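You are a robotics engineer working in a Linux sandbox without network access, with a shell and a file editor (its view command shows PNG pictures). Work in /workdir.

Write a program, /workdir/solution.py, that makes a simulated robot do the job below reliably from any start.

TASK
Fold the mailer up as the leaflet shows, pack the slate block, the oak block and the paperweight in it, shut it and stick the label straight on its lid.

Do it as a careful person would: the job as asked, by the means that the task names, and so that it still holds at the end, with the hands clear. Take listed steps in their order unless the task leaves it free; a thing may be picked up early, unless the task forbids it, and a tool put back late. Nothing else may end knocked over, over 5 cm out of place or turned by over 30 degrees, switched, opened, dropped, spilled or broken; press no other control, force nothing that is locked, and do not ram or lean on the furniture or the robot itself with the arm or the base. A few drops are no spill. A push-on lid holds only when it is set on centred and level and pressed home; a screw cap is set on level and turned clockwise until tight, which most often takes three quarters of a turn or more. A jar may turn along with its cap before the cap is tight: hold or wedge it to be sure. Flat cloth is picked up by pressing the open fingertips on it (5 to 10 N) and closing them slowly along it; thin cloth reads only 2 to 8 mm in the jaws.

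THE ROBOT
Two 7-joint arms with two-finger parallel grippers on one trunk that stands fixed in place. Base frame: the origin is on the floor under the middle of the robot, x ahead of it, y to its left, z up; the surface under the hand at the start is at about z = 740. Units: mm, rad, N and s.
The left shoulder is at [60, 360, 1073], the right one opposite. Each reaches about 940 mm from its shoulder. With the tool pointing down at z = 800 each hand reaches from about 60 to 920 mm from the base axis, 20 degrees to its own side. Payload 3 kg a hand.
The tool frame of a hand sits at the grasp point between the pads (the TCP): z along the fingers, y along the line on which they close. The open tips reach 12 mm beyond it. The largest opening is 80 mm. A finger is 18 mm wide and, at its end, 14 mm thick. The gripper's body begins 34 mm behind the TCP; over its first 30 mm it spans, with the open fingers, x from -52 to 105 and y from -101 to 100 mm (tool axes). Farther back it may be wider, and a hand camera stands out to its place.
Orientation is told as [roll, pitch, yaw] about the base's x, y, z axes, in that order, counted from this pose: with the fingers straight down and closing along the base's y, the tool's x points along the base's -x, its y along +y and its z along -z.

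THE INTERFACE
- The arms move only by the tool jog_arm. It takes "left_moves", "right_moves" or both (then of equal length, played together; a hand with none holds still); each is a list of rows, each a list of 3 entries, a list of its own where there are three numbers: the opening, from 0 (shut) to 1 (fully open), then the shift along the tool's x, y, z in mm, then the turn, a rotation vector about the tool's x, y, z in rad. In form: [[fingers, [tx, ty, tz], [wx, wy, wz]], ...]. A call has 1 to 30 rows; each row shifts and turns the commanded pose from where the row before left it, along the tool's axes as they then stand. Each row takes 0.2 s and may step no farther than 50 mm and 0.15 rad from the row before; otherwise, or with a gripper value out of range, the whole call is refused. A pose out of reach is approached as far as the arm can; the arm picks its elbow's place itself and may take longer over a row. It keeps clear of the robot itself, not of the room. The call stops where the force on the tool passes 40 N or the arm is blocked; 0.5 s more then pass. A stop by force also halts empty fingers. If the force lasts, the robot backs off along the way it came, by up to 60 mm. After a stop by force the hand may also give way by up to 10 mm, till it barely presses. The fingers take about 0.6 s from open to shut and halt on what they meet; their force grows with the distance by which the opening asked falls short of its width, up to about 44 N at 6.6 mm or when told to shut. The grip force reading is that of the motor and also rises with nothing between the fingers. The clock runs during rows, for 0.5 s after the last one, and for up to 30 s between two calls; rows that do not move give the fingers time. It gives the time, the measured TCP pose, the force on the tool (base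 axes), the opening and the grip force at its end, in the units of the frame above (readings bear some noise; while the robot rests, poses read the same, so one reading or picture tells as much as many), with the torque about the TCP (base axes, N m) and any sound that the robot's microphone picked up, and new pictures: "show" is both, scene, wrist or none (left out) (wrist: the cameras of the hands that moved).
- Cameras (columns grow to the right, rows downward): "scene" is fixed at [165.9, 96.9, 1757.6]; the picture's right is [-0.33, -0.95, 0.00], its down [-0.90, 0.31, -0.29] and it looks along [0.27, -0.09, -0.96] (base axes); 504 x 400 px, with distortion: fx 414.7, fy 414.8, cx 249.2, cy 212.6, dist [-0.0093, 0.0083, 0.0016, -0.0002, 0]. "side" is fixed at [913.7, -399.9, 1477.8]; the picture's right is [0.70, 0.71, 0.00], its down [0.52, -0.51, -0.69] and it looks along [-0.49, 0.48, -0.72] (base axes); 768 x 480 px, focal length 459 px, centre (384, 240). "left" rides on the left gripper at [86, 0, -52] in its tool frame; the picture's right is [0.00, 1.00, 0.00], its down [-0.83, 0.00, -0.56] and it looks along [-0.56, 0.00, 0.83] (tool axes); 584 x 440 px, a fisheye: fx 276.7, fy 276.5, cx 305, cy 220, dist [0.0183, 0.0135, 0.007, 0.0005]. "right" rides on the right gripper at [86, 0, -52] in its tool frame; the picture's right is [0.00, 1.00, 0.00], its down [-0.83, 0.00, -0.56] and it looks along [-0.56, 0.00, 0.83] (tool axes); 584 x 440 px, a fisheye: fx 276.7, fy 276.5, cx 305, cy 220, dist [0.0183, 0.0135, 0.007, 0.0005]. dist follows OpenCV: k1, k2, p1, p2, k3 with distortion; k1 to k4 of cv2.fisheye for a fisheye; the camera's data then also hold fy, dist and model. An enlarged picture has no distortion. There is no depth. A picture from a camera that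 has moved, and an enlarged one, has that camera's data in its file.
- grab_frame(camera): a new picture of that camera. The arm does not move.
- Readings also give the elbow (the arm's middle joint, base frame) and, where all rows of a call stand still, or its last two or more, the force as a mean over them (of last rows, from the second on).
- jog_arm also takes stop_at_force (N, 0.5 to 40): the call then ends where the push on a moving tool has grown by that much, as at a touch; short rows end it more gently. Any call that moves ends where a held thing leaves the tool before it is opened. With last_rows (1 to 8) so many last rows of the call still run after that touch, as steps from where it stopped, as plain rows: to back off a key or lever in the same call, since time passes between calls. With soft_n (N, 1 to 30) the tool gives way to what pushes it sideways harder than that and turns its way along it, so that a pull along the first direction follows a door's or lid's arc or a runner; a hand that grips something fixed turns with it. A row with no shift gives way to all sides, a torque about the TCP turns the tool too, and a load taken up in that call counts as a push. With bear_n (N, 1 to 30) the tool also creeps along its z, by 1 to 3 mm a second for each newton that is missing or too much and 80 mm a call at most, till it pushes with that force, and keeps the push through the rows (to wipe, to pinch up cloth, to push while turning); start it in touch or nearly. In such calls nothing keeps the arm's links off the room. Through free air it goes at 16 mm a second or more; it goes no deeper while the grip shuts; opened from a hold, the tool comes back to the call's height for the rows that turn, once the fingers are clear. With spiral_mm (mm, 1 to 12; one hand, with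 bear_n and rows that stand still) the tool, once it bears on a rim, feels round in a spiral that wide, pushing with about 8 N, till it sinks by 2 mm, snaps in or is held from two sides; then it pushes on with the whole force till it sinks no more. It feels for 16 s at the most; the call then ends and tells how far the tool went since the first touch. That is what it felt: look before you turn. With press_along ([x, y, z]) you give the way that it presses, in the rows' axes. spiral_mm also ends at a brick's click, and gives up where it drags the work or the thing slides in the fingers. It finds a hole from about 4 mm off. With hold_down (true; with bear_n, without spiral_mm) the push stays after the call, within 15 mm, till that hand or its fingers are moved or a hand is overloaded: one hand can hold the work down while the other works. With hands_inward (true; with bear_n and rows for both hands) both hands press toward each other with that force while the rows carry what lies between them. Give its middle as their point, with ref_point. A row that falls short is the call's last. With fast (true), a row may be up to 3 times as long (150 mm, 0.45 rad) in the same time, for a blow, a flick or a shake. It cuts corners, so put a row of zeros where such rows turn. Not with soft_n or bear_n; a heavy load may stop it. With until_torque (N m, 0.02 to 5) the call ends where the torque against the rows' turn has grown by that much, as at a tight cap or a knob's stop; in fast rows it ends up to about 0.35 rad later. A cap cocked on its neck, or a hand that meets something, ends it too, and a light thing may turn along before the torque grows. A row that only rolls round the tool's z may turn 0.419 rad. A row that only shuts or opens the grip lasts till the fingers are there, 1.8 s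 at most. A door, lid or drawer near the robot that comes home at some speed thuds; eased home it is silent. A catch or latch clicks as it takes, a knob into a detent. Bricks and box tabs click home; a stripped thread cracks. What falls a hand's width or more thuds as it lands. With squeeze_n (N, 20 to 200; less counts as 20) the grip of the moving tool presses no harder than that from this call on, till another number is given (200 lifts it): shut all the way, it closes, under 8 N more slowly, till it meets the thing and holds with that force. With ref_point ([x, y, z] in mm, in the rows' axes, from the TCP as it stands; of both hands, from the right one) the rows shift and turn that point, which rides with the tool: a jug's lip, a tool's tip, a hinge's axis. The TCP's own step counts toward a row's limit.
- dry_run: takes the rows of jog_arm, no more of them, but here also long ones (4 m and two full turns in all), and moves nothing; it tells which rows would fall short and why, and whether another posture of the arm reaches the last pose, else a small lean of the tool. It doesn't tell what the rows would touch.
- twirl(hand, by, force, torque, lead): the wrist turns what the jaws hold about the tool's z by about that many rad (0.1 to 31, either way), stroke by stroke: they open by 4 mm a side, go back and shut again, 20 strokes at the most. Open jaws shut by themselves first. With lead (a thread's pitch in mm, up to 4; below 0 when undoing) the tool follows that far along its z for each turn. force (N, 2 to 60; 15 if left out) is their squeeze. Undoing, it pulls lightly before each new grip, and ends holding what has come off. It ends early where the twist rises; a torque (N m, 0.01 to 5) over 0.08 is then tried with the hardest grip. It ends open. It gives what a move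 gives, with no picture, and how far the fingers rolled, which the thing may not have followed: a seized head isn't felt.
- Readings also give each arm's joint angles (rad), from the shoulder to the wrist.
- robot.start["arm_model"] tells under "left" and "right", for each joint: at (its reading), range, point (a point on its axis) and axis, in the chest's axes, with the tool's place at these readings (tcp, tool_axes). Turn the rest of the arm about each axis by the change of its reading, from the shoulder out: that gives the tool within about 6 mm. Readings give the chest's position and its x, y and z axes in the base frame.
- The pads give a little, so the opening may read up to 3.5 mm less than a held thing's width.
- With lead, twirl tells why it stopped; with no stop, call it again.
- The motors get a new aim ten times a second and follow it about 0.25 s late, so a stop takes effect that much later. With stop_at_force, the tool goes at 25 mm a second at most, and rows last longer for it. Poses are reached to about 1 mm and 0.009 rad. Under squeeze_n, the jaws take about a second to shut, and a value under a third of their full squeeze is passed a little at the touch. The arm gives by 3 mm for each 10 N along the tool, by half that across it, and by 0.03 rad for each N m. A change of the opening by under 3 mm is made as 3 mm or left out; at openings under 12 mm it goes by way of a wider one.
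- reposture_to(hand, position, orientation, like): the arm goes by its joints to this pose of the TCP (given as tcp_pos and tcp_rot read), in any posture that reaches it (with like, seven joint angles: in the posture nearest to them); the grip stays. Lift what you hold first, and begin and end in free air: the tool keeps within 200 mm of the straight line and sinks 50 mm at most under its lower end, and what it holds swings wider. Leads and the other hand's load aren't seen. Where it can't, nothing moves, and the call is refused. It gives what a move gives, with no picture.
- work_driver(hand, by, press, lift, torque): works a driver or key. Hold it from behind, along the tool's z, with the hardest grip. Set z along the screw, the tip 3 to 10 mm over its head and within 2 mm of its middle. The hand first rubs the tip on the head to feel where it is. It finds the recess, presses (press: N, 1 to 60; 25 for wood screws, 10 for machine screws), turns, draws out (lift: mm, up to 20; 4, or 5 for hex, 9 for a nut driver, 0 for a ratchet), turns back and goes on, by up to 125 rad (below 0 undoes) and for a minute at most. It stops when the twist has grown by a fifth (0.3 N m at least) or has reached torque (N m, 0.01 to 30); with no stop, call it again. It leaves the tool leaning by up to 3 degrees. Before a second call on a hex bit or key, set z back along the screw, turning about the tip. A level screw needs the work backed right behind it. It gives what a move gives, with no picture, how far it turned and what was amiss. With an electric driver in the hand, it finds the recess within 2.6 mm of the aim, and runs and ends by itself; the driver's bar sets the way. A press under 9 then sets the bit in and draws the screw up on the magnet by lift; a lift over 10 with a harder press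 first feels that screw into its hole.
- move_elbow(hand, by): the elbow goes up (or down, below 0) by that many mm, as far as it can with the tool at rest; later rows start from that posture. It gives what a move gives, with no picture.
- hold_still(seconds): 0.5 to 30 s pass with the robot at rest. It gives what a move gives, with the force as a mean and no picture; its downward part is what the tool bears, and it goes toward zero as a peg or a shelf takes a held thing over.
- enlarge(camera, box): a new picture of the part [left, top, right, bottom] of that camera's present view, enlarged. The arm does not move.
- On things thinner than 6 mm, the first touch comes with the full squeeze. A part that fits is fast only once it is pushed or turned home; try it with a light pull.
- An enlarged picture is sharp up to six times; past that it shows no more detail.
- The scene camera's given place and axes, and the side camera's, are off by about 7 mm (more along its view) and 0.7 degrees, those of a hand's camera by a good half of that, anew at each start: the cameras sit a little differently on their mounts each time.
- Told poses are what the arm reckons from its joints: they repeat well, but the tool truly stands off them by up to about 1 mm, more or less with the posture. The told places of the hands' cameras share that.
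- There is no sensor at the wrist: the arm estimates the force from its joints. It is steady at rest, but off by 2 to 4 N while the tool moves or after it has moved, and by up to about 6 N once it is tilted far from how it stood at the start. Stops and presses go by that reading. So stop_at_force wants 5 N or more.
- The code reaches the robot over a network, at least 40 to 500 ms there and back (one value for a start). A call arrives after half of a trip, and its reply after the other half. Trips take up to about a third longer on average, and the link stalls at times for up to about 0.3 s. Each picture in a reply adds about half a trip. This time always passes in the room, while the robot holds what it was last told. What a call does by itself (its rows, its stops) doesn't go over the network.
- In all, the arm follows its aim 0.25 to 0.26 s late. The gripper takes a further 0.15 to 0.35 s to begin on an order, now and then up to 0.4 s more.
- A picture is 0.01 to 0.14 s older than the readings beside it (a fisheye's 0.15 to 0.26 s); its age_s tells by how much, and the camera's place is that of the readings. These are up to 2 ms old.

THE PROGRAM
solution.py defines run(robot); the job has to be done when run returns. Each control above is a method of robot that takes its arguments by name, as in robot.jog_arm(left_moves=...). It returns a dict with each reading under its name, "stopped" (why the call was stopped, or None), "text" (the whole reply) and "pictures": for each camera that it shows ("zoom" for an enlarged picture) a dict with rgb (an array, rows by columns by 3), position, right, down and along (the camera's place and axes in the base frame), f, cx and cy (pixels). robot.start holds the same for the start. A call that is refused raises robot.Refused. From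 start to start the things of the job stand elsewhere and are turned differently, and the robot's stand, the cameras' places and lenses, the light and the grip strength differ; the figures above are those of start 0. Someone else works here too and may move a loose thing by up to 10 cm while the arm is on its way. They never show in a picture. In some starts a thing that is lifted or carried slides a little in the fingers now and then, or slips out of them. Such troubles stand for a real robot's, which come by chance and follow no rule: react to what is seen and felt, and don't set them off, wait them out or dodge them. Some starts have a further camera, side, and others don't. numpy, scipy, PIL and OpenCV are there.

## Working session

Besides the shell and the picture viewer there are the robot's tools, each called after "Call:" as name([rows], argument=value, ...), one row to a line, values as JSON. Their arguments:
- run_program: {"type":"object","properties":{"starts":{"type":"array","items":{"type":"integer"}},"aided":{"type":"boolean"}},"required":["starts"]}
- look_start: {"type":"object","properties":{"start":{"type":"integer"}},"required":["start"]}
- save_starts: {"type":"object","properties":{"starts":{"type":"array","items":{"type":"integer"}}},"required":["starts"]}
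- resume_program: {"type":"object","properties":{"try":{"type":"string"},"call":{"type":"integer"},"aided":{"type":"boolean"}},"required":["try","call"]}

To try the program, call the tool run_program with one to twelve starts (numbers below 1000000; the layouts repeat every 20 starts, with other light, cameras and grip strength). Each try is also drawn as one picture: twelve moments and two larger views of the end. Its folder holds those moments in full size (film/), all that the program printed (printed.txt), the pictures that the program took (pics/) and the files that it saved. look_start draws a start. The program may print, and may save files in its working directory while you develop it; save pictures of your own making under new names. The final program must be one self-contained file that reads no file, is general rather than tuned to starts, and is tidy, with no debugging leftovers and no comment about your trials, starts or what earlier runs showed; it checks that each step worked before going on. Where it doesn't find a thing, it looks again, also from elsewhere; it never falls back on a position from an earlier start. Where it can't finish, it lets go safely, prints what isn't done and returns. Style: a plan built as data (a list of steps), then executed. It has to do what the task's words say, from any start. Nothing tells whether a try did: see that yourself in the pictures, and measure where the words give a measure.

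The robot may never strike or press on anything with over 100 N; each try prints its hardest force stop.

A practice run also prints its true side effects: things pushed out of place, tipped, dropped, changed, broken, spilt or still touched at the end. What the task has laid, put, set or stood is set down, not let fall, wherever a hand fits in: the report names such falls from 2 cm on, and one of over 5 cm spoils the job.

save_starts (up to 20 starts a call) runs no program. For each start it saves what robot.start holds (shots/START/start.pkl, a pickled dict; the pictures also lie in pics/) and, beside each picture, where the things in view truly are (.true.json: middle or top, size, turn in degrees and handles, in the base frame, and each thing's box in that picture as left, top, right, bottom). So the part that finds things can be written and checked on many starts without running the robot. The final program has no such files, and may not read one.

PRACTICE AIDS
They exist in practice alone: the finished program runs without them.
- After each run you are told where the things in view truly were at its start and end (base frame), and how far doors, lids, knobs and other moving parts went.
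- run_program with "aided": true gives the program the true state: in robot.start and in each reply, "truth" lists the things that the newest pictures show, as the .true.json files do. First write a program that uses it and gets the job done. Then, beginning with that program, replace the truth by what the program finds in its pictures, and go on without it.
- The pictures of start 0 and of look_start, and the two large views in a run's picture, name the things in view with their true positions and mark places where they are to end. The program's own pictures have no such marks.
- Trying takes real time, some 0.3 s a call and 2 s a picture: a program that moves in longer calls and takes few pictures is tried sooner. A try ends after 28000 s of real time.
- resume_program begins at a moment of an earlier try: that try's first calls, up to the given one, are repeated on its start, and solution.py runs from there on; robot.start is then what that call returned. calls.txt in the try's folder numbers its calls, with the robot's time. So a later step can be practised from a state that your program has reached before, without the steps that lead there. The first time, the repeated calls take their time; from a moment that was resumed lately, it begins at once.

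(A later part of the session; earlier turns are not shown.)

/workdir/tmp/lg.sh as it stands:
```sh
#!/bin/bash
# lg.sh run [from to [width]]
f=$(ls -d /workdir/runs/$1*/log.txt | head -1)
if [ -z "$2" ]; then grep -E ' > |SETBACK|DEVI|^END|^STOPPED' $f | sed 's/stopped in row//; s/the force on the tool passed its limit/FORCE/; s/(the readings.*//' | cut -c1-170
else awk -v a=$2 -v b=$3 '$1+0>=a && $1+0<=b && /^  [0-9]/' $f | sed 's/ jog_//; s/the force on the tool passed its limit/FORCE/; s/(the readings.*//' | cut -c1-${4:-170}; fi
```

```bash
cd /workdir; for s in 100 109 111 115 116 119; do echo "=== $s"; grep -ciE 'setback' runs/089_start$s/log.txt; tmp/lg.sh 089_start$s | cut -c1-170 | tail -32; done
```

```text
=== 100
2
24 t=31 (356,134,-65) [] > loosen the front wall  1,l,r,0 m=25 (1r 0s)
54 t=100 (355,135,-65) [F=14] > raise the front wall  1,l,r,0,1 m=25 (1r 0s)
86 t=160 (356,135,-65) [F=82] > move the slate block aside ['(630,-220,0)'] r,0,60.0 m=24 (8r 6s)
   SETBACK call 94 step 6C: the right jaws shut to 0 mm
103 t=192 (356,135,-65) [F=82] > move the slate block aside ['(630,-220,0)'] r,180,60.0 m=24 (8r 5s)
124 t=228 (356,135,-65) [F=82] > move the paperweight aside ['(330,-220,0)'] r,180,60.0 m=22 (14r 2s)
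144 t=260 (356,135,-65) [F=82] > slide the mailer (460,-5,-90) -1,r m=25 (2r 1s)
160 t=285 (459,12,-90) [F=82] > slide the mailer (460,-5,-90) 1,l m=23 (3r 1s)
174 t=304 (459,-4,-90) [F=82] > raise the back wall  -1,r,l m=20 (1r 0s)
221 t=389 (452,-5,-89) [F=82 B=79 L=3] > slide the mailer (475,70,-90) 1,l m=25 (16r 10s)
235 t=420 (474,69,-90) [F=82 B=78 L=3] > fold the right ears in  1,l,r m=25 (3r 1s)
272 t=491 (474,69,-90) [F=82 B=64 L=3 rFe=87 rBe=87] > raise the right side  1,l,r m=14 (4r 1s)
295 t=532 (473,69,-90) [F=82 B=65 rFe=87 rBe=87 rO=38] > roll the right side in  1,l,r m=25 (2r 1s)
329 t=594 (472,69,-90) [F=89 B=89 rI=90] > slide the mailer (490,30,-90) 1,l m=25 (10r 5s)
343 t=619 (490,29,-90) [F=89 B=89 rI=90] > fold the left ears in  -1,r,l m=22 (3r 1s)
381 t=690 (488,29,-90) [F=89 B=89 rI=90 lFe=87 lBe=87] > raise the left side  -1,r,l m=25 (4r 1s)
404 t=732 (487,28,-91) [F=89 B=89 rI=90 lFe=87 lBe=87 lO=37] > roll the left side in  -1,r,l m=25 (2r 1s)
431 t=783 (487,27,-91) [F=89 B=89 rI=90 lI=90] > pack the slate block  r,180,140.0 m=12 (271r 25s)
452 t=844 (487,28,-91) [F=89 B=89 rI=90 lI=90] > pack the oak block  r,180,300.0 m=6 (33r 6s)
473 t=890 (487,28,-91) [F=89 B=89 rI=90 lI=90] > pack the paperweight  r,180,60.0 m=9 (19r 5s)
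494 t=929 (487,28,-91) [F=89 B=89 rI=90 lI=90] > crease the tuck  1,r,l m=25 (16r 5s)
521 t=990 (488,28,-92) [F=89 B=89 K=39 rI=90 lI=90] > crease the lid  1,l m=25 (14r 4s)
538 t=1029 (491,28,-92) [F=89 B=89 L=38 K=38 rI=90 lI=90] > crease the left wing  -1,r,l m=25 (1r 0s)
562 t=1075 (493,28,-92) [F=89 B=89 L=24 K=45 rI=90 lI=90 lLw=38] > crease the right wing  1,l,r m=25 (1r 0s)
583 t=1116 (492,27,-92) [F=89 B=89 L=25 K=44 rI=90 rLw=38 lI=90 lLw=38] > put the wings in  1,l,r m=25 (1r 0s)
598 t=1145 (485,28,-92) [F=89 B=89 L=40 K=42 rI=90 rLw=88 lI=90 lLw=88] > shut the lid  -1,r,l m=25 (1r 0s)
636 t=1207 (478,32,-89) [F=89 B=89 L=91 K=90 rI=90 rLw=88 lI=90 lLw=88] > lay the label on  1,r,l,18,0,25 m=19 (1r 0s)
   SETBACK call 648 step 10C: the label stayed on the feeder
658 t=1242 (478,32,-89) [F=89 B=89 L=91 K=90 rI=90 rLw=88 lI=90 lLw=88] > lay the label on  -1,r,l,18,0,25 m=19 (120r 3s)
695 t=1311 (477,32,-89) [F=89 B=89 L=91 K=90 rI=90 rLw=88 lI=90 lLw=88] > press the label down  l,-90 m=25 (1r 0s)
=== 109
2
22 t=33 (356,194,-97) [] > loosen the front wall  1,l,r,0 m=25 (1r 0s)
52 t=112 (356,195,-97) [F=14] > raise the front wall  1,l,r,0,1 m=25 (1r 0s)
   SETBACK call 66 step 8M:  9 (left hand): FORCE at 40 N 
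80 t=166 (403,193,-86) [F=52] > raise the front wall  1,l,r,0,1 m=25 (1r 0s)
109 t=229 (403,193,-86) [F=82] > move the slate block aside ['(680,505,0)'] l,90,140.0 m=19 (45r 8s)
128 t=271 (403,193,-86) [F=82] > move the oak block aside ['(280,-170,90)'] l,0,60.0 m=24 (17r 1s)
148 t=305 (403,193,-86) [F=82] > slide the mailer (370,95,-90) -1,l m=25 (3r 1s)
164 t=332 (370,95,-90) [F=82] > raise the back wall  1,l,r m=15 (2r 1s)
208 t=424 (367,96,-90) [F=82 B=78 L=3] > move the paperweight aside ['(580,330,0)'] l,0,300.0 m=18 (40r 15s)
228 t=477 (367,95,-90) [F=82 B=78 L=3] > slide the mailer (475,140,-78) -1,l m=6 (7r 2s)
244 t=507 (475,141,-77) [F=82 B=76] > fold the right ears in  1,l,r m=19 (3r 1s)
282 t=585 (476,142,-77) [F=82 B=64 rFe=87 rBe=87] > raise the right side  1,l,r m=11 (4r 1s)
310 t=639 (477,142,-77) [F=82 B=65 rFe=87 rBe=87 rO=40] > roll the right side in  1,l,r m=25 (2r 1s)
349 t=716 (481,144,-76) [F=89 B=89 rI=90] > slide the mailer (460,100,-78) -1,l m=25 (40r 9s)
367 t=754 (461,100,-78) [F=89 B=89 rI=90] > fold the left ears in  -1,r,l m=18 (3r 1s)
404 t=829 (462,100,-77) [F=89 B=89 rI=90 lFe=87 lBe=87] > raise the left side  -1,r,l m=25 (4r 1s)
430 t=881 (463,101,-76) [F=89 B=89 rI=90 lFe=87 lBe=87 lO=38] > roll the left side in  -1,r,l m=19 (2r 1s)
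461 t=942 (464,102,-76) [F=89 B=89 rI=90 lI=90] > slide the mailer (490,70,-90) -1,l m=25 (826r 52s)
479 t=1000 (491,70,-90) [F=89 B=89 rI=90 lI=90] > pack the slate block  l,180,140.0 m=13 (166r 7s)
501 t=1048 (490,71,-90) [F=89 B=89 rI=90 lI=90] > pack the oak block  l,0,140.0 m=11 (141r 7s)
522 t=1097 (491,71,-90) [F=89 B=89 rI=90 lI=90] > pack the paperweight  l,180,60.0 m=14 (30r 5s)
544 t=1147 (491,71,-90) [F=89 B=89 rI=90 lI=90] > crease the tuck  1,r,l m=25 (16r 4s)
570 t=1209 (491,72,-89) [F=89 B=89 K=47 rI=90 lI=90] > crease the lid  1,l m=23 (134r 6s)
591 t=1255 (493,71,-89) [F=89 B=89 L=36 K=45 rI=90 lI=90] > crease the left wing  -1,r,l m=10 (1r 0s)
617 t=1302 (489,71,-89) [F=89 B=89 L=27 K=43 rI=90 lI=90 lLw=41] > crease the right wing  1,l,r m=25 (1r 0s)
645 t=1351 (493,71,-89) [F=89 B=89 L=25 K=44 rI=90 rLw=40 lI=90 lLw=41] > put the wings in  1,l,r m=23 (1r 0s)
659 t=1378 (487,70,-90) [F=89 B=89 L=40 K=44 rI=90 rLw=88 lI=90 lLw=88] > shut the lid  -1,r,l m=25 (1r 0s)
   DEVIATES 673 reposture_to left from [1.08, 0.01, -0.76, 2.08, 0.35, 1.33, -1.33] model [0.7, -0.01, -0.17, 2.13, 0.14, 1.25, -1.1] real [1.17, -0.01, -0.64, 2.13, 0.13
705 t=1457 (476,71,-86) [F=89 B=89 L=91 K=90 rI=90 rLw=88 lI=90 lLw=88] > lay the label on  1,r,l,18,0,45 m=19 (1r 0s)
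   SETBACK call 721 step 13R: reposture_to was refused: it found no way there; nothing moved
728 t=1495 (476,71,-86) [F=89 B=89 L=91 K=90 rI=90 rLw=88 lI=90 lLw=88] > lay the label on  1,l,r,0,0,25 m=25 (2r 0s)
754 t=1547 (475,71,-87) [F=89 B=89 L=91 K=90 rI=90 rLw=88 lI=90 lLw=88] > press the label down  l,-90 m=25 (1r 0s)
=== 111
1
24 t=36 (351,243,-115) [] > loosen the front wall  1,l,r,0 m=22 (12r 1s)
53 t=115 (350,244,-115) [F=3] > loosen the front wall  1,l,r,0 m=21 (12r 1s)
81 t=173 (349,245,-114) [F=18] > raise the front wall  1,l,r,0,1 m=18 (16r 2s)
   SETBACK call 87 step 2R: reposture_to was refused: it found no way there; nothing moved
97 t=203 (349,245,-114) [F=17] > raise the front wall  1,l,r,25,1 m=18 (16r 2s)
126 t=269 (350,244,-114) [F=82] > move the slate block aside ['(330,-145,0)'] l,0,60.0 m=24 (10r 6s)
145 t=307 (349,245,-114) [F=82] > move the oak block aside ['(580,-120,0)'] r,0,60.0 m=24 (3r 2s)
165 t=339 (349,245,-114) [F=82] > move the paperweight aside ['(780,480,0)'] l,0,60.0 m=17 (14r 2s)
186 t=378 (349,245,-114) [F=82] > slide the mailer (460,95,-90) -1,r m=24 (2r 2s)
204 t=414 (459,95,-90) [F=82] > raise the back wall  1,l,r m=20 (1r 1s)
   DEVIATES 233 reposture_to left from [0.07, 0.11, 0.25, 2.52, 0.37, 0.65, -0.8] model [0.3, 0.01, -0.13, 2.68, 0.76, 0.51, -2.08] real [-0.06, 0.01, 0.23, 2.68, 0.75, 0
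252 t=510 (452,97,-91) [F=82 B=79 L=3] > slide the mailer (475,170,-78) -1,r m=25 (18r 7s)
270 t=550 (475,170,-78) [F=82 B=78] > fold the right ears in  1,l,r m=18 (3r 1s)
308 t=630 (475,170,-78) [F=82 B=63 L=3 rFe=87 rBe=87] > raise the right side  1,l,r m=14 (4r 1s)
334 t=680 (476,170,-77) [F=82 B=65 rFe=87 rBe=87 rO=36] > roll the right side in  1,l,r m=25 (2r 1s)
374 t=758 (474,169,-77) [F=89 B=89 rI=90] > slide the mailer (430,100,-90) -1,r m=25 (27r 9s)
389 t=794 (431,100,-90) [F=89 B=89 rI=90] > fold the left ears in  -1,r,l m=18 (3r 1s)
427 t=875 (431,100,-90) [F=89 B=89 rI=90 lFe=87 lBe=87] > raise the left side  -1,r,l m=23 (4r 1s)
450 t=923 (432,99,-90) [F=89 B=89 rI=90 lFe=87 lBe=87 lO=37] > roll the left side in  -1,r,l m=25 (2r 1s)
477 t=978 (433,99,-90) [F=89 B=89 rI=90 lI=90] > slide the mailer (460,160,-90) -1,r m=25 (761r 59s)
495 t=1036 (461,162,-90) [F=89 B=89 rI=90 lI=90] > pack the slate block  l,180,60.0 m=12 (47r 7s)
518 t=1085 (461,162,-90) [F=89 B=89 rI=90 lI=90] > pack the oak block  l,180,60.0 m=10 (22r 6s)
540 t=1132 (461,161,-90) [F=89 B=89 rI=90 lI=90] > pack the paperweight  l,180,140.0 m=9 (30r 6s)
562 t=1188 (461,161,-90) [F=89 B=89 rI=90 lI=90] > crease the tuck  1,r,l m=25 (16r 4s)
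589 t=1251 (462,161,-89) [F=89 B=89 K=45 rI=90 lI=90] > crease the lid  -1,r m=25 (14r 4s)
607 t=1295 (466,161,-89) [F=89 B=89 L=36 K=42 rI=90 lI=90] > crease the left wing  -1,r,l m=20 (1r 0s)
630 t=1339 (462,161,-89) [F=89 B=89 L=27 K=41 rI=90 lI=90 lLw=38] > crease the right wing  1,l,r m=24 (1r 0s)
655 t=1385 (466,161,-89) [F=89 B=89 L=26 K=43 rI=90 rLw=38 lI=90 lLw=37] > put the wings in  1,l,r m=25 (1r 0s)
671 t=1416 (458,161,-89) [F=89 B=89 L=40 K=45 rI=90 rLw=88 lI=90 lLw=88] > shut the lid  -1,r,l m=25 (1r 0s)
712 t=1489 (451,163,-85) [F=89 B=89 L=91 K=90 rI=90 rLw=88 lI=90 lLw=88] > lay the label on  1,r,l,18,-22,25 m=19 (1r 0s)
751 t=1567 (451,163,-85) [F=89 B=89 L=91 K=90 rI=90 rLw=88 lI=90 lLw=88] > press the label down  l,-90 m=25 (1r 0s)
=== 115
1
21 t=31 (375,119,-120) [] > loosen the front wall  1,l,r,0 m=25 (1r 0s)
51 t=108 (373,120,-120) [F=9] > raise the front wall  1,l,r,0,1 m=25 (1r 0s)
81 t=171 (374,120,-119) ERR[-1.5, -1.4],-0.2 [F=82] > raise the back wall  -1,r,l m=9 (3r 2s)
125 t=264 (366,122,-118) [F=82 B=80] > move the paperweight aside ['(705,-195,0)'] r,180,60.0 m=24 (17r 8s)
145 t=304 (366,122,-118) [F=82 B=80] > slide the mailer (475,70,-90) -1,r m=25 (4r 1s)
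165 t=339 (475,70,-90) [F=82 B=76 L=3] > fold the right ears in  1,l,r m=25 (3r 1s)
204 t=417 (475,70,-90) [F=82 B=65 rFe=87 rBe=87] > raise the right side  1,l,r m=14 (4r 1s)
227 t=463 (474,69,-90) [F=82 B=66 K=3 rFe=87 rBe=87 rO=38] > roll the right side in  1,l,r m=25 (2r 1s)
262 t=532 (473,70,-90) ERR[-1.2, 2.3],0.2 [F=89 B=89 rI=90] > fold the left ears in  -1,r,l m=20 (6r 2s)
300 t=610 (474,70,-90) [F=89 B=89 rI=90 lFe=87 lBe=87] > raise the left side  -1,r,l m=25 (4r 1s)
327 t=664 (474,70,-90) [F=89 B=89 rI=90 lFe=87 lBe=87 lO=37] > roll the left side in  -1,r,l m=25 (2r 1s)
367 t=742 (475,70,-90) [F=89 B=89 rI=90 lI=90] > pack the slate block  r,180,300.0 m=7 (496r 34s)
388 t=814 (475,71,-90) [F=89 B=89 rI=90 lI=90] > pack the oak block  r,0,60.0 m=10 (44r 7s)
411 t=871 (475,71,-90) [F=89 B=89 rI=90 lI=90] > pack the paperweight  r,180,60.0 m=12 (30r 6s)
   SETBACK call 418 step 6C: the right jaws shut to 0 mm
427 t=910 (474,71,-90) [F=89 B=89 rI=90 lI=90] > pack the paperweight  r,0,60.0 m=12 (30r 6s)
449 t=964 (474,71,-90) [F=89 B=89 rI=90 lI=90] > crease the tuck  1,r,l m=25 (16r 4s)
476 t=1028 (475,71,-90) [F=89 B=89 K=47 rI=90 lI=90] > crease the lid  -1,r m=25 (14r 4s)
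494 t=1071 (477,71,-90) [F=89 B=89 L=37 K=40 rI=90 lI=90] > crease the left wing  -1,r,l m=25 (1r 0s)
517 t=1119 (477,71,-90) [F=89 B=89 L=25 K=43 rI=90 lI=90 lLw=37] > crease the right wing  1,l,r m=25 (1r 0s)
541 t=1166 (478,71,-90) [F=89 B=89 L=27 K=42 rI=90 rLw=39 lI=90 lLw=37] > put the wings in  1,l,r m=25 (1r 0s)
556 t=1198 (472,72,-91) [F=89 B=89 L=41 K=43 rI=90 rLw=88 lI=90 lLw=88] > shut the lid  -1,r,l m=25 (1r 0s)
597 t=1270 (462,73,-88) [F=89 B=89 L=91 K=90 rI=90 rLw=88 lI=90 lLw=88] > lay the label on  1,r,l,0,0,25 m=21 (1r 0s)
633 t=1341 (461,73,-89) [F=89 B=89 L=91 K=90 rI=90 rLw=88 lI=90 lLw=88] > press the label down  l,-90 m=25 (1r 0s)
=== 116
1
20 t=35 (526,27,-2) [] > move the slate block aside ['(730,-250,0)'] r,90,60.0 m=23 (15r 1s)
41 t=94 (526,27,-2) [] > loosen the front wall  1,l,r,0 m=25 (1r 0s)
69 t=158 (526,27,-2) [F=8] > raise the front wall  -1,l,r,0,1 m=25 (3r 1s)
98 t=228 (526,28,-2) [F=82] > move the slate block aside ['(605,-275,0)'] r,90,60.0 m=24 (32r 8s)
120 t=280 (526,29,-2) [F=82] > move the oak block aside ['(355,-250,0)'] r,180,300.0 m=18 (62r 7s)
140 t=332 (526,29,-2) [F=82] > move the paperweight aside ['(480,375,90)'] l,270,140.0 m=11 (243r 26s)
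160 t=400 (526,29,-2) [F=82] > slide the mailer (460,-10,-90) -1,r m=24 (2r 1s)
175 t=433 (460,-10,-90) [F=82] > raise the back wall  1,l,r m=20 (1r 1s)
220 t=537 (454,-9,-92) [F=82 B=80 L=3] > slide the mailer (475,65,-90) -1,r m=25 (12r 6s)
234 t=570 (476,65,-90) [F=82 B=77] > fold the right ears in  1,l,r m=25 (3r 1s)
272 t=657 (477,64,-90) [F=82 B=65 rFe=87 rBe=87] > raise the right side  1,l,r m=14 (4r 2s)
295 t=710 (476,64,-91) [F=82 B=66 rFe=87 rBe=87 rO=38] > roll the right side in  1,l,r m=25 (2r 1s)
329 t=788 (477,64,-90) ERR[0.1, 4.0],-0.2 [F=89 B=89 rI=90] > fold the left ears in  -1,r,l m=25 (6r 2s)
367 t=877 (478,63,-90) [F=89 B=89 rI=90 lFe=87 lBe=87] > move the paperweight aside ['(555,350,0)'] l,0,60.0 m=24 (7r 2s)
387 t=916 (478,63,-90) [F=89 B=89 rI=90 lFe=87 lBe=87] > raise the left side  -1,r,l m=25 (2r 1s)
409 t=966 (479,63,-90) [F=89 B=89 rI=90 lFe=87 lBe=87 lO=38] > roll the left side in  -1,r,l m=25 (2r 1s)
437 t=1030 (480,62,-91) [F=89 B=89 rI=90 lI=90] > pack the slate block  r,180,140.0 m=6 (464r 42s)
458 t=1105 (480,63,-91) ERR[1.2, 2.0],-0.9 [F=89 B=89 rI=90 lI=90] > pack the oak block  r,180,60.0 m=6 (55r 9s)
   SETBACK call 465 step 6C: the right jaws shut to 0 mm
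474 t=1147 (480,63,-91) ERR[1.1, 1.9],-0.9 [F=89 B=89 rI=90 lI=90] > pack the oak block  r,180,140.0 m=9 (55r 8s)
496 t=1204 (480,63,-91) [F=89 B=89 rI=90 lI=90] > pack the paperweight  l,0,60.0 m=12 (30r 6s)
518 t=1259 (480,61,-91) [F=89 B=89 rI=90 lI=90] > crease the tuck  1,r,l m=25 (16r 4s)
545 t=1329 (481,61,-91) [F=89 B=89 K=49 rI=90 lI=90] > crease the lid  -1,r m=25 (14r 4s)
563 t=1378 (483,61,-91) [F=89 B=89 L=36 K=44 rI=90 lI=90] > crease the left wing  -1,r,l m=25 (1r 0s)
586 t=1428 (480,60,-92) [F=89 B=89 L=24 K=45 rI=90 lI=90 lLw=39] > crease the right wing  1,l,r m=25 (1r 0s)
609 t=1481 (479,60,-92) [F=89 B=89 L=25 K=45 rI=90 rLw=39 lI=90 lLw=39] > put the wings in  1,l,r m=25 (1r 0s)
624 t=1518 (472,60,-91) [F=89 B=89 L=40 K=46 rI=90 rLw=88 lI=90 lLw=88] > shut the lid  -1,r,l m=25 (1r 0s)
666 t=1604 (462,62,-88) [F=89 B=89 L=91 K=90 rI=90 rLw=88 lI=90 lLw=88] > lay the label on  1,r,l,18,-22,25 m=19 (1r 0s)
704 t=1689 (462,62,-89) [F=89 B=89 L=91 K=90 rI=90 rLw=88 lI=90 lLw=88] > press the label down  l,-90 m=25 (1r 0s)
=== 119
0
22 t=29 (380,52,-72) [] > loosen the front wall  1,l,r,0 m=23 (1r 0s)
52 t=99 (379,52,-71) [F=14] > raise the front wall  1,l,r,0,-1 m=25 (5r 1s)
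81 t=160 (381,53,-70) [F=82] > move the slate block aside ['(630,-225,0)'] r,180,60.0 m=24 (11r 8s)
101 t=199 (381,53,-70) [F=82] > move the oak block aside ['(730,-250,0)'] r,0,60.0 m=23 (3r 1s)
120 t=228 (381,53,-70) [F=82] > slide the mailer (460,-10,-90) -1,r m=25 (2r 1s)
134 t=248 (459,-11,-90) [F=82] > raise the back wall  -1,r,l m=20 (1r 1s)
182 t=338 (453,-13,-90) [F=82 B=79 L=3] > slide the mailer (475,65,-90) -1,r m=25 (13r 8s)
197 t=369 (475,64,-90) [F=82 B=78 L=3] > fold the right ears in  1,l,r m=25 (3r 1s)
235 t=441 (474,64,-90) [F=82 B=63 L=3 rFe=87 rBe=87] > raise the right side  1,l,r m=15 (4r 1s)
258 t=484 (474,63,-90) [F=82 B=64 rFe=87 rBe=87 rO=38] > roll the right side in  1,l,r m=25 (2r 1s)
292 t=546 (472,63,-90) [F=89 B=89 rI=90] > fold the left ears in  -1,r,l m=14 (6r 2s)
330 t=619 (472,63,-90) [F=89 B=89 rI=90 lFe=87 lBe=87] > raise the left side  -1,r,l m=25 (4r 2s)
352 t=663 (472,62,-91) [F=89 B=89 rI=90 lFe=87 lBe=87 lO=37] > roll the left side in  -1,r,l m=25 (2r 1s)
390 t=732 (471,62,-91) ERR[2.3, 0.2],0.2 [F=89 B=89 rI=90 lI=90] > pack the slate block  r,180,60.0 m=14 (189r 12s)
411 t=782 (471,63,-91) [F=89 B=89 rI=90 lI=90] > pack the oak block  r,180,60.0 m=11 (44r 8s)
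433 t=830 (471,63,-91) [F=89 B=89 rI=90 lI=90] > pack the paperweight  r,0,60.0 m=13 (30r 6s)
455 t=876 (471,61,-91) [F=89 B=89 rI=90 lI=90] > crease the tuck  1,r,l m=25 (16r 5s)
481 t=935 (471,61,-91) [F=89 B=89 K=48 rI=90 lI=90] > crease the lid  -1,r m=25 (14r 4s)
499 t=976 (472,61,-92) [F=89 B=89 L=36 K=40 rI=90 lI=90] > crease the left wing  -1,r,l m=25 (1r 0s)
523 t=1019 (471,61,-91) [F=89 B=89 L=26 K=44 rI=90 lI=90 lLw=39] > crease the right wing  1,l,r m=25 (1r 0s)
545 t=1061 (473,61,-92) [F=89 B=89 L=27 K=42 rI=90 rLw=37 lI=90 lLw=39] > put the wings in  1,l,r m=25 (1r 0s)
560 t=1092 (466,61,-91) [F=89 B=89 L=41 K=42 rI=90 rLw=88 lI=90 lLw=88] > shut the lid  -1,r,l m=25 (1r 0s)
599 t=1160 (460,65,-87) [F=89 B=89 L=91 K=90 rI=90 rLw=88 lI=90 lLw=88] > lay the label on  1,r,l,0,0,25 m=21 (1r 0s)
637 t=1231 (460,64,-87) [F=89 B=89 L=91 K=90 rI=90 rLw=88 lI=90 lLw=88] > press the label down  l,-90 m=25 (1r 0s)
```

```bash
cd /workdir; cat src/10_geo.py src/15_model.py
```

```text
from collections import Counter, namedtuple
from contextlib import suppress
from copy import copy
from dataclasses import dataclass, replace
from functools import partial
from itertools import product

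import cv2
import numpy as np
from scipy.optimize import least_squares
from scipy.spatial import cKDTree
from scipy.spatial.transform import Rotation

X, Y, Z = np.eye(3)
HANDS = ('left', 'right')
TABLE = 740.
FULL = 80.                      # the jaws' largest opening
DOWN = np.diag([-1., 1., -1.])  # the tool's axes at zero roll, pitch and yaw


class Setback(Exception):
    """A step did not do what it was meant to do."""


class Mishap(Setback):
    """A setback that says nothing against the way that was tried: a thing slipped or was moved."""


# ================================================================ geometry
# Lengths are in mm and angles in degrees. A pose is (position, tool axes, opening of the jaws).

def vec(*v):
    return np.array(v, float)


def unit(v):
    return np.asarray(v, float) / np.linalg.norm(v)


def cross_matrix(v):
    return np.array([[0, -v[2], v[1]], [v[2], 0, -v[0]], [-v[1], v[0], 0]])


def rot(axis, degrees):
    K, angle = cross_matrix(unit(axis)), np.radians(degrees)
    return np.eye(3) + np.sin(angle) * K + (1 - np.cos(angle)) * K @ K


def wrapped(angle, period=360):
    return (angle + period / 2) % period - period / 2


def level_grid(xs, ys, z):
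    return np.stack(np.broadcast_arrays(xs[:, None], ys[None], np.float64(TABLE + z)), -1)


def attitude(camera, lean=0., towards=0.):
    """Tool axes of a hand that points down with its camera at the bearing `camera`, and then has
    its wrist leant by `lean` towards the bearing `towards` (counted from x to y)."""
    return rot(rot(Z, towards) @ Y, lean) @ rot(Z, camera + 180) @ DOWN


def shifted(pose, x=0., y=0., z=0.):
    return pose[0] + vec(x, y, z), pose[1], pose[2]


def backed(pose, distance):
    return pose[0] - distance * pose[1][:, 2], pose[1], pose[2]


def opened(pose, opening):
    return pose[0], pose[1], opening


def mirrored(pose):
    return pose[0] * (-1, 1, 1), np.diag([-1, 1, 1]) @ pose[1] @ np.diag([1, -1, 1]), pose[2]


class Place:
    """Where a thing stands on the table. With side = -1, poses in its frame are mirrored in x."""

    def __init__(self, x, y, yaw, side=1, lean=0):
        self.x, self.y, self.yaw, self.side = x, y, yaw, side
        self.origin, self.axes = vec(x, y, TABLE), rot(Z, yaw) @ rot(X, -lean) * (side, 1, 1)

    def seen_from(self, side):
        return Place(self.x, self.y, self.yaw, side)

    def points(self, local):
        return self.origin + np.asarray(local) @ self.axes.T

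    def local(self, points):
        return (np.asarray(points) - self.origin) @ self.axes

    def pose(self, local):
        return self.points(local[0]), self.axes @ local[1] * (1, self.side, 1), local[2]

    def local_pose(self, pose):
        return self.local(pose[0]), self.axes.T @ pose[1] * (1, self.side, 1), pose[2]

    def towards(self, other, share):
        return Place(self.x + share * (other.x - self.x), self.y + share * (other.y - self.y),
                     self.yaw + share * self.turn_to(other), self.side)

    def distance(self, other):
        return np.hypot(other.x - self.x, other.y - self.y)

    def turn_to(self, other, period=360):
        return wrapped(other.yaw - self.yaw, period)


BASE = Place(0, 0, 0)


# ---------------------------------------------------------------- the fingers

def finger_towards(R, direction):
    return 1 if R[:, 1] @ direction > 0 else -1


def support(R, points, push):
    """How far ahead, along `push`, the foremost of these points of the tool lies."""
    return (np.array(points, float) @ R.T @ push).max() * push


def tip_at(point, push, R, opening=0., finger=0):
    """The pose whose fingertip (+1 or -1; 0 for both) pushes on a face at `point`."""
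    ys = (finger * opening / 2, finger * (opening / 2 + 14)) if finger else (-opening / 2 - 14, opening / 2 + 14)
    corners = np.array([(x, y, 12.) for x in (-8.7, 8.7) for y in ys])
    middle = corners.mean(0)
    return point - support(R, corners - middle, push) - R @ middle, R, opening


# ---------------------------------------------------------------- the mailer
# Its frame: x along the long walls, y towards the lid, z up from the table.

BOARD = 3.
FRONT_EDGE, LID_EDGE, TUCK_EDGE, FLAP_EDGE = -118.3, 218., 280., 232.5


def make_panels():
    """name: (parent, a point on the crease, the crease's axis, the outline on the flat blank)"""
    def whole(*half):
        return list(half) + [(-x, y) for x, y in half[::-1]]

    panels = {
        'floor': (None, (0, 0), X, whole((93.3, -51.5), (93.3, 51.5))),
        'front': ('floor', (0, -51.5), -X, whole((90, -51.5), (90, -118.3), (11, -118.3), (9, -112.5), (4, -108.3))),
        'back': ('floor', (0, 51.5), X, whole((90, 51.5), (90, 118.3))),
        'lid': ('back', (0, 118.3), X, whole((82, 118.3), (82, 218))),
        'tuck': ('lid', (0, 218), X, whole((77.5, 218), (77.5, 260), (74, 270), (62, 279), (53, 280))),
    }
    ear = [(90, 54.7), (132.5, 54.7), (137.5, 59.5), (137.5, 100), (112, 115), (90, 115.5)]
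    wing = [(82, 121), (96, 126), (108, 132), (119, 141), (130, 153), (140, 165.5), (140, 192), (82, 213)]
    for s in (1, -1):
        for name, parent, crease, outline in (
                ('front ear', 'front', 90, [(x, -y) for x, y in ear]),
                ('back ear', 'back', 90, ear),
                ('outer', 'floor', 93.3, [(93.3, -53), (160.3, -53), (160.3, 53), (93.3, 53)]),
                ('rim', ('outer', s), 160.3, [(160.3, -50), (167.1, -50), (167.1, 50), (160.3, 50)]),
                ('inner', ('rim', s), 167.1, [(167.1, -48.5), (232.5, -45.3), (232.5, 45.3), (167.1, 48.5)]),
                ('wing', 'lid', 82, wing)):
            panels[name, s] = (parent, (s * crease, 0), -s * Y, [(s * x, y) for x, y in outline])
    return panels


PANELS = make_panels()


def panel_frame(name, angles):
    """(R, t) that takes points of the flat blank on this panel to where they are once folded."""
    parent, point, axis, _ = PANELS[name]
    if parent is None:
        return np.eye(3), np.zeros(3)
    R, t = panel_frame(parent, angles)
    if not angles.get(name):
        return R, t
    turn, pivot = rot(axis, angles[name]), vec(*point, BOARD / 2)
    return R @ turn, t + R @ (pivot - turn @ pivot)


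def on_panel(name, angles, x, y, z=0.):
    R, t = panel_frame(name, angles)
    return t + R @ vec(x, y, z)


def panel_normal(name, angles):
    return panel_frame(name, angles)[0][:, 2]


def along_outline(outline, spacing):
    corners = np.array(outline, float)
    return np.vstack([np.linspace(a, b, 1 + int(np.linalg.norm(b - a) / spacing), endpoint=False)
                      for a, b in zip(corners, np.roll(corners, -1, 0))])


def mailer_points(angles):
    """A coarse cloud of points on the mailer, in its own frame."""
    clouds = []
    for name, (_, _, _, outline) in PANELS.items():
        R, t = panel_frame(name, angles)
        flat = along_outline(outline, 35)
        flat = np.vstack([flat, (flat[::2] + flat.mean(0)) / 2])
        clouds.append(np.c_[flat, np.full(len(flat), BOARD / 2)] @ R.T + t)
    return np.vstack(clouds)


def mirrored_angles(angles, side):
    return {(name[0], name[1] * side) if isinstance(name, tuple) else name: angle for name, angle in angles.items()}


# ---------------------------------------------------------------- the other things

BLOCKS = {'slate block': (70, 34, 16), 'oak block': (56, 44, 16), 'paperweight': (52, 40, 18)}
LABEL_WIDTH, LABEL_LENGTH, FEEDER_TOP = 60., 85., 75.
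TABLE_WIDTH, LEAFLET_LEAN = 890., 27.


def rectangle(length, width):
    return np.array([(1, 1), (-1, 1), (-1, -1), (1, -1)]) * (length / 2, width / 2)


def block_box(name, place):
    length, width, height = BLOCKS[name]
    return place, (-length / 2, -width / 2, 0), (length / 2, width / 2, height)


@dataclass
class World:
    """What is known of the table and of the things on it."""
    mailer: Place
    angles: dict        # how far each panel is folded
    blocks: dict        # the places of those that are not yet packed
    feeder: Place       # of the label on it, whose free end points along -y
    edge: float         # x of the table's near edge
    bench: float        # y of the table's right edge, beside the bench
    leaflet: Place      # of the middle of its foot, in the plane of the leaning sheet
    latched: tuple = ()     # the ends at which a tab has clicked home
    filled: float = 0.      # how much of the mailer's floor is seen to be covered (mm²)
    peeled: tuple = None    # while the label is carried: the hand, and the side and the slew of its grip
    label: Place = None     # once it lies on the lid
    pressed: bool = False   # whether the label has been pressed on

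    def folded(self, angles):
        return replace(self, angles={**self.angles, **angles})

    def with_latched(self, end):
        square = {(panel, end): 90 for panel in ('front ear', 'back ear', 'outer', 'rim', 'inner')}
        return replace(self.folded({**square, 'front': 89, 'back': 89}), latched=tuple({*self.latched, end}))

    def locked(self, end):
        return end in self.latched and self.angles['outer', end] > 75

    def is_fast(self, hinge):
        """Whether a locked side wall holds this hinge."""
        if isinstance(hinge, tuple):
            return hinge[0] != 'wing' and hinge[1] in self.latched
        return hinge in ('front', 'back') and bool(self.latched)

    def carries_label(self, hand):
        return bool(self.peeled) and self.peeled[0] == hand

    def is_in_mailer(self, place):
        return len(self.latched) == 2 and (abs(self.mailer.local(place.origin)[:2]) < (90, 50)).all()

    def fixtures(self):
        """Boxes round the wall, the bench and what stands on it, the leaflet, the feeder, the robot's stand and its mast."""
        far = 2000
        return [(BASE, (-far, self.bench + TABLE_WIDTH, -far), (far, far, far)),
                (BASE, (self.edge - 20, -far, -far), (far, self.bench - 22, 125)),
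                (BASE, (self.edge + 380, -far, 0), (far, self.bench - 30, 240)),
                (self.leaflet, (-235, -12, 0), (235, 200, 315)),
                (self.feeder, (-60, -18, 0), (60, 100, FEEDER_TOP)),
                (BASE, (-far, -far, -far), (165, far, 15)),
                (BASE, (-190, -20, -far), (-150, 20, far))]


# ================================================================ a model of the arms and the room

class Linkage:
    """Kinematics of one arm, for many postures (rows of joint angles) at a time."""

    # Balls that cover the hand, in the tool's frame: x, y, z and radius.
    HAND = np.array([(0, 0, z, 46) for z in (-245, -210, -175, -140)]
                    + [(0, y, -62, 28) for y in np.linspace(-75, 75, 7)]
                    + [(93, 0, -60, 20), (74, 0, -73, 14), (54, 0, -87, 14), (-32, 0, -62, 22)]
                    + [(0, y, z, 14) for y in (-47, 47) for z in (-2, -22)], float)
    SHOULDERS = np.array([(0, y, -88, 34) for y in (-72, -40, 40, 72)], float)

    def __init__(self, start, hand):
        model, chest = start['arm_model'][hand], vec(*start['chest position'])
        self.at, self.range = np.array(model['at']), np.array(model['range'])
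        self.points = np.array(model['point']) + chest
        self.axes = np.array([unit(axis) for axis in model['axis']])
        self.crosses = [cross_matrix(axis) for axis in self.axes]
        self.tcp, self.tool = np.array(model['tcp']) + chest, np.array(model['tool_axes']).T
        self.handedness = 1 if hand == 'right' else -1
        self.rest = vec(0, -.3, 0, 2.55, 0, .87, 0)
        self.seeds = np.random.default_rng(0).uniform([-2, -1.2, -2.4, 1.2, -2, 0, -3], [2, 1.2, 2.4, 2.8, 2, 2.4, 1.5], (70, 7))

    def forward(self, q):
        R, t = np.tile(np.eye(3), (len(q), 1, 1)), np.zeros((len(q), 3))
        points, axes = np.empty((2, len(q), 7, 3))
        sines, cosines = np.sin(q - self.at)[:, :, None, None], np.cos(q - self.at)[:, :, None, None]
        for i, K in enumerate(self.crosses):
            points[:, i], axes[:, i] = R @ self.points[i] + t, R @ self.axes[i]
            R = R @ (np.eye(3) + sines[:, i] * K + (1 - cosines[:, i]) * (K @ K))
            t = points[:, i] - R @ self.points[i]
        return R @ self.tcp + t, R @ self.tool, points, axes

    def tool_pose(self, posture):
        tcp, tool = self.forward(posture[None])[:2]
        return tcp[0], tool[0]

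    @staticmethod
    def jacobian(tcp, points, axes):
        return np.concatenate([np.cross(axes, tcp[:, None] - points) / 300, axes], 2)

    def agility(self, q):
        """How far the postures are from singular ones, near which the arm may swing unforeseeably."""
        tcp, _, points, axes = self.forward(q)
        J = self.jacobian(tcp, points, axes)
        return np.sqrt(abs(np.linalg.eigvalsh(J.transpose(0, 2, 1) @ J)[:, 0]))

    def follow(self, q, p, R, rounds=2):
        """The postures after the least change that takes the tool to a pose, and how far they miss it."""
        for _ in range(rounds):
            tcp, tool, points, axes = self.forward(q)
            error = np.c_[(p - tcp) / 300, Rotation.from_matrix(R @ tool.transpose(0, 2, 1)).as_rotvec()]
            J = self.jacobian(tcp, points, axes)
            change = (J @ np.linalg.solve(J.transpose(0, 2, 1) @ J + 1e-3 * np.eye(6), error[:, :, None]))[:, :, 0]
            q = q + change / np.maximum(1, abs(change).max(1, keepdims=True) / .5)
        return q, 300 * np.linalg.norm(error, axis=1)

    def postures(self, p, R, known):
        """Postures of many kinds that reach a pose, the one next to `known` first."""
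        q = np.vstack([known, self.rest, self.seeds])
        for _ in range(18):
            q, miss = self.follow(np.clip(q, *self.range.T), p, R, 1)
        found = []
        for candidate in q[(miss < 2) & (self.slack(q) > .05)]:
            if all(abs(candidate - other).max() > .25 for other in found):
                found.append(candidate)
        return np.array(found).reshape(-1, 7)

    def slack(self, q):
        """How far the joints are from their ends, and the elbow from being straight (rad)."""
        return np.minimum(np.minimum(q - self.range[:, 0], self.range[:, 1] - q).min(-1), q[..., 3] - .55)

    def way(self, start, ends, count):
        """Postures on the ways from one to each of several others: straight in the joints, but with the tool kept up."""
        q = np.linspace(start, ends, count).reshape(-1, 7)
        lowest = np.tile(np.minimum(self.forward(ends)[0][:, 2], self.tool_pose(start)[0][2]), count)
        for _ in range(2):
            tcp, _, points, axes = self.forward(q)
            rise = np.cross(axes, tcp[:, None] - points)[..., 2]
            q = q + rise * (np.maximum(lowest - tcp[:, 2], 0) / (rise ** 2).sum(1))[:, None]
        return q.reshape(count, -1, 7)

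    def wander(self, way):
        """How far the tool strays from the straight line on a way through postures, and how far it sinks below its ends."""
        tcps = self.forward(way.reshape(-1, 7))[0].reshape(*way.shape[:-1], 3)
        astray = np.linalg.norm(tcps - np.linspace(tcps[0], tcps[-1], len(tcps)), axis=-1).max(0)
        return astray, np.minimum(tcps[0], tcps[-1])[..., 2] - tcps[..., 2].min(0)

    def stations(self, start, end):
        """Postures on the way between two, so close together that the controller takes no other way."""
        for count in range(1, 7):
            stops = self.way(start, end[None], count + 1)[:, 0]
            astray, sink = self.wander(np.linspace(stops[:-1], stops[1:], 9))
            if astray.max() < 130 and sink.max() < 25 and abs(end - start).max() < 1.3 * count:
                break
        return stops[1:-1]

    def balls(self, q):
        """Balls (x, y, z, radius) that cover the arm: 7 on its pillar and upper arm, 17 on the forearm, then the hand."""
        tcp, tool, points, axes = self.forward(q)
        shoulder, elbow, wrist, hub = points[:, 1], points[:, 3], points[:, 4], self.handedness * axes[:, 5]
        back = axes[:, 4] * np.sign((axes[:, 4] * (elbow - wrist)).sum(1, keepdims=True))
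        rods = [(shoulder - 280 * Z, shoulder, 75, 4), (.7 * shoulder + .3 * points[:, 2], points[:, 2], 62, 3),
                (elbow - 55 * axes[:, 3], elbow + 55 * axes[:, 3], 58, 3), (wrist + 210 * back, elbow, 60, 4),
                (wrist + 90 * hub + 30 * back, wrist + 50 * hub + 200 * back, 36, 5),
                (wrist, wrist + 80 * hub, 52, 3), (wrist, tcp - 207 * tool[:, :, 2], 48, 2)]
        centres = [np.linspace(a, b, count, axis=1) for a, b, _, count in rods]
        centres.append(tcp[:, None] + self.HAND[:, :3] @ tool.transpose(0, 2, 1))
        radii = np.r_[np.repeat([rod[2] for rod in rods], [rod[3] for rod in rods]), self.HAND[:, 3]]
        return np.dstack([np.concatenate(centres, 1), np.broadcast_to(radii, (len(q), len(radii)))])


PILLAR, UPPER_ARM, FOREARM, ARM, HAND, FINGERS = slice(0, 4), slice(0, 7), slice(7, 24), slice(0, 24), slice(24, None), slice(-4, None)


def as_balls(points):
    return np.c_[points, np.zeros(len(points))]


def gap(a, b):
    """The least gap between two sets of balls, for each posture."""
    a, b = (np.float32(balls - (500, 0, 900, 0)) for balls in (a, b))
    p, q = a[..., :3], np.swapaxes(b[..., :3], -1, -2)
    squares = (p * p).sum(-1, keepdims=True) + (q * q).sum(-2, keepdims=True) - 2 * p @ q
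    return (np.sqrt(abs(squares)) - a[..., :, None, 3] - b[..., None, :, 3]).min((-1, -2))


def gap_between_arms(a, b):
    """How near the hands come to each other at the work is settled by the poses, so it counts only high above it."""
    aloft = np.maximum(a[..., FINGERS, 2].mean(-1), b[..., FINGERS, 2].mean(-1)) > TABLE + 290
    hands = np.where(aloft, gap(a[..., HAND, :], b[..., HAND, :]) + 10, np.inf)
    return np.min([gap(a[..., ARM, :], b), gap(a[..., HAND, :], b[..., ARM, :]), hands], 0)


def clearance(balls, boxes):
    """The least gap between balls and upright boxes (place, lower corner, upper corner)."""
    least = np.full(balls.shape[:-2], 999.)
    for place, lower, upper in boxes:
        local = place.local(balls[..., :3])
        beyond = np.maximum(np.subtract(lower, local), local - upper)
        outside = np.linalg.norm(np.maximum(beyond, 0), axis=-1) + np.minimum(beyond.max(-1), 0)
        least = np.minimum(least, (outside - balls[..., 3]).min(-1))
    return least


def cloud_clearance(balls, cloud):
    gaps = np.full(balls.shape[:-1], 999.)
    near = np.linalg.norm(np.maximum(np.maximum(cloud.mins - balls[..., :3], balls[..., :3] - cloud.maxes), 0), axis=-1) < 130
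    gaps[near] = cloud.query(balls[near][:, :3])[0] - balls[near][:, 3]
    return gaps.min(-1)
```

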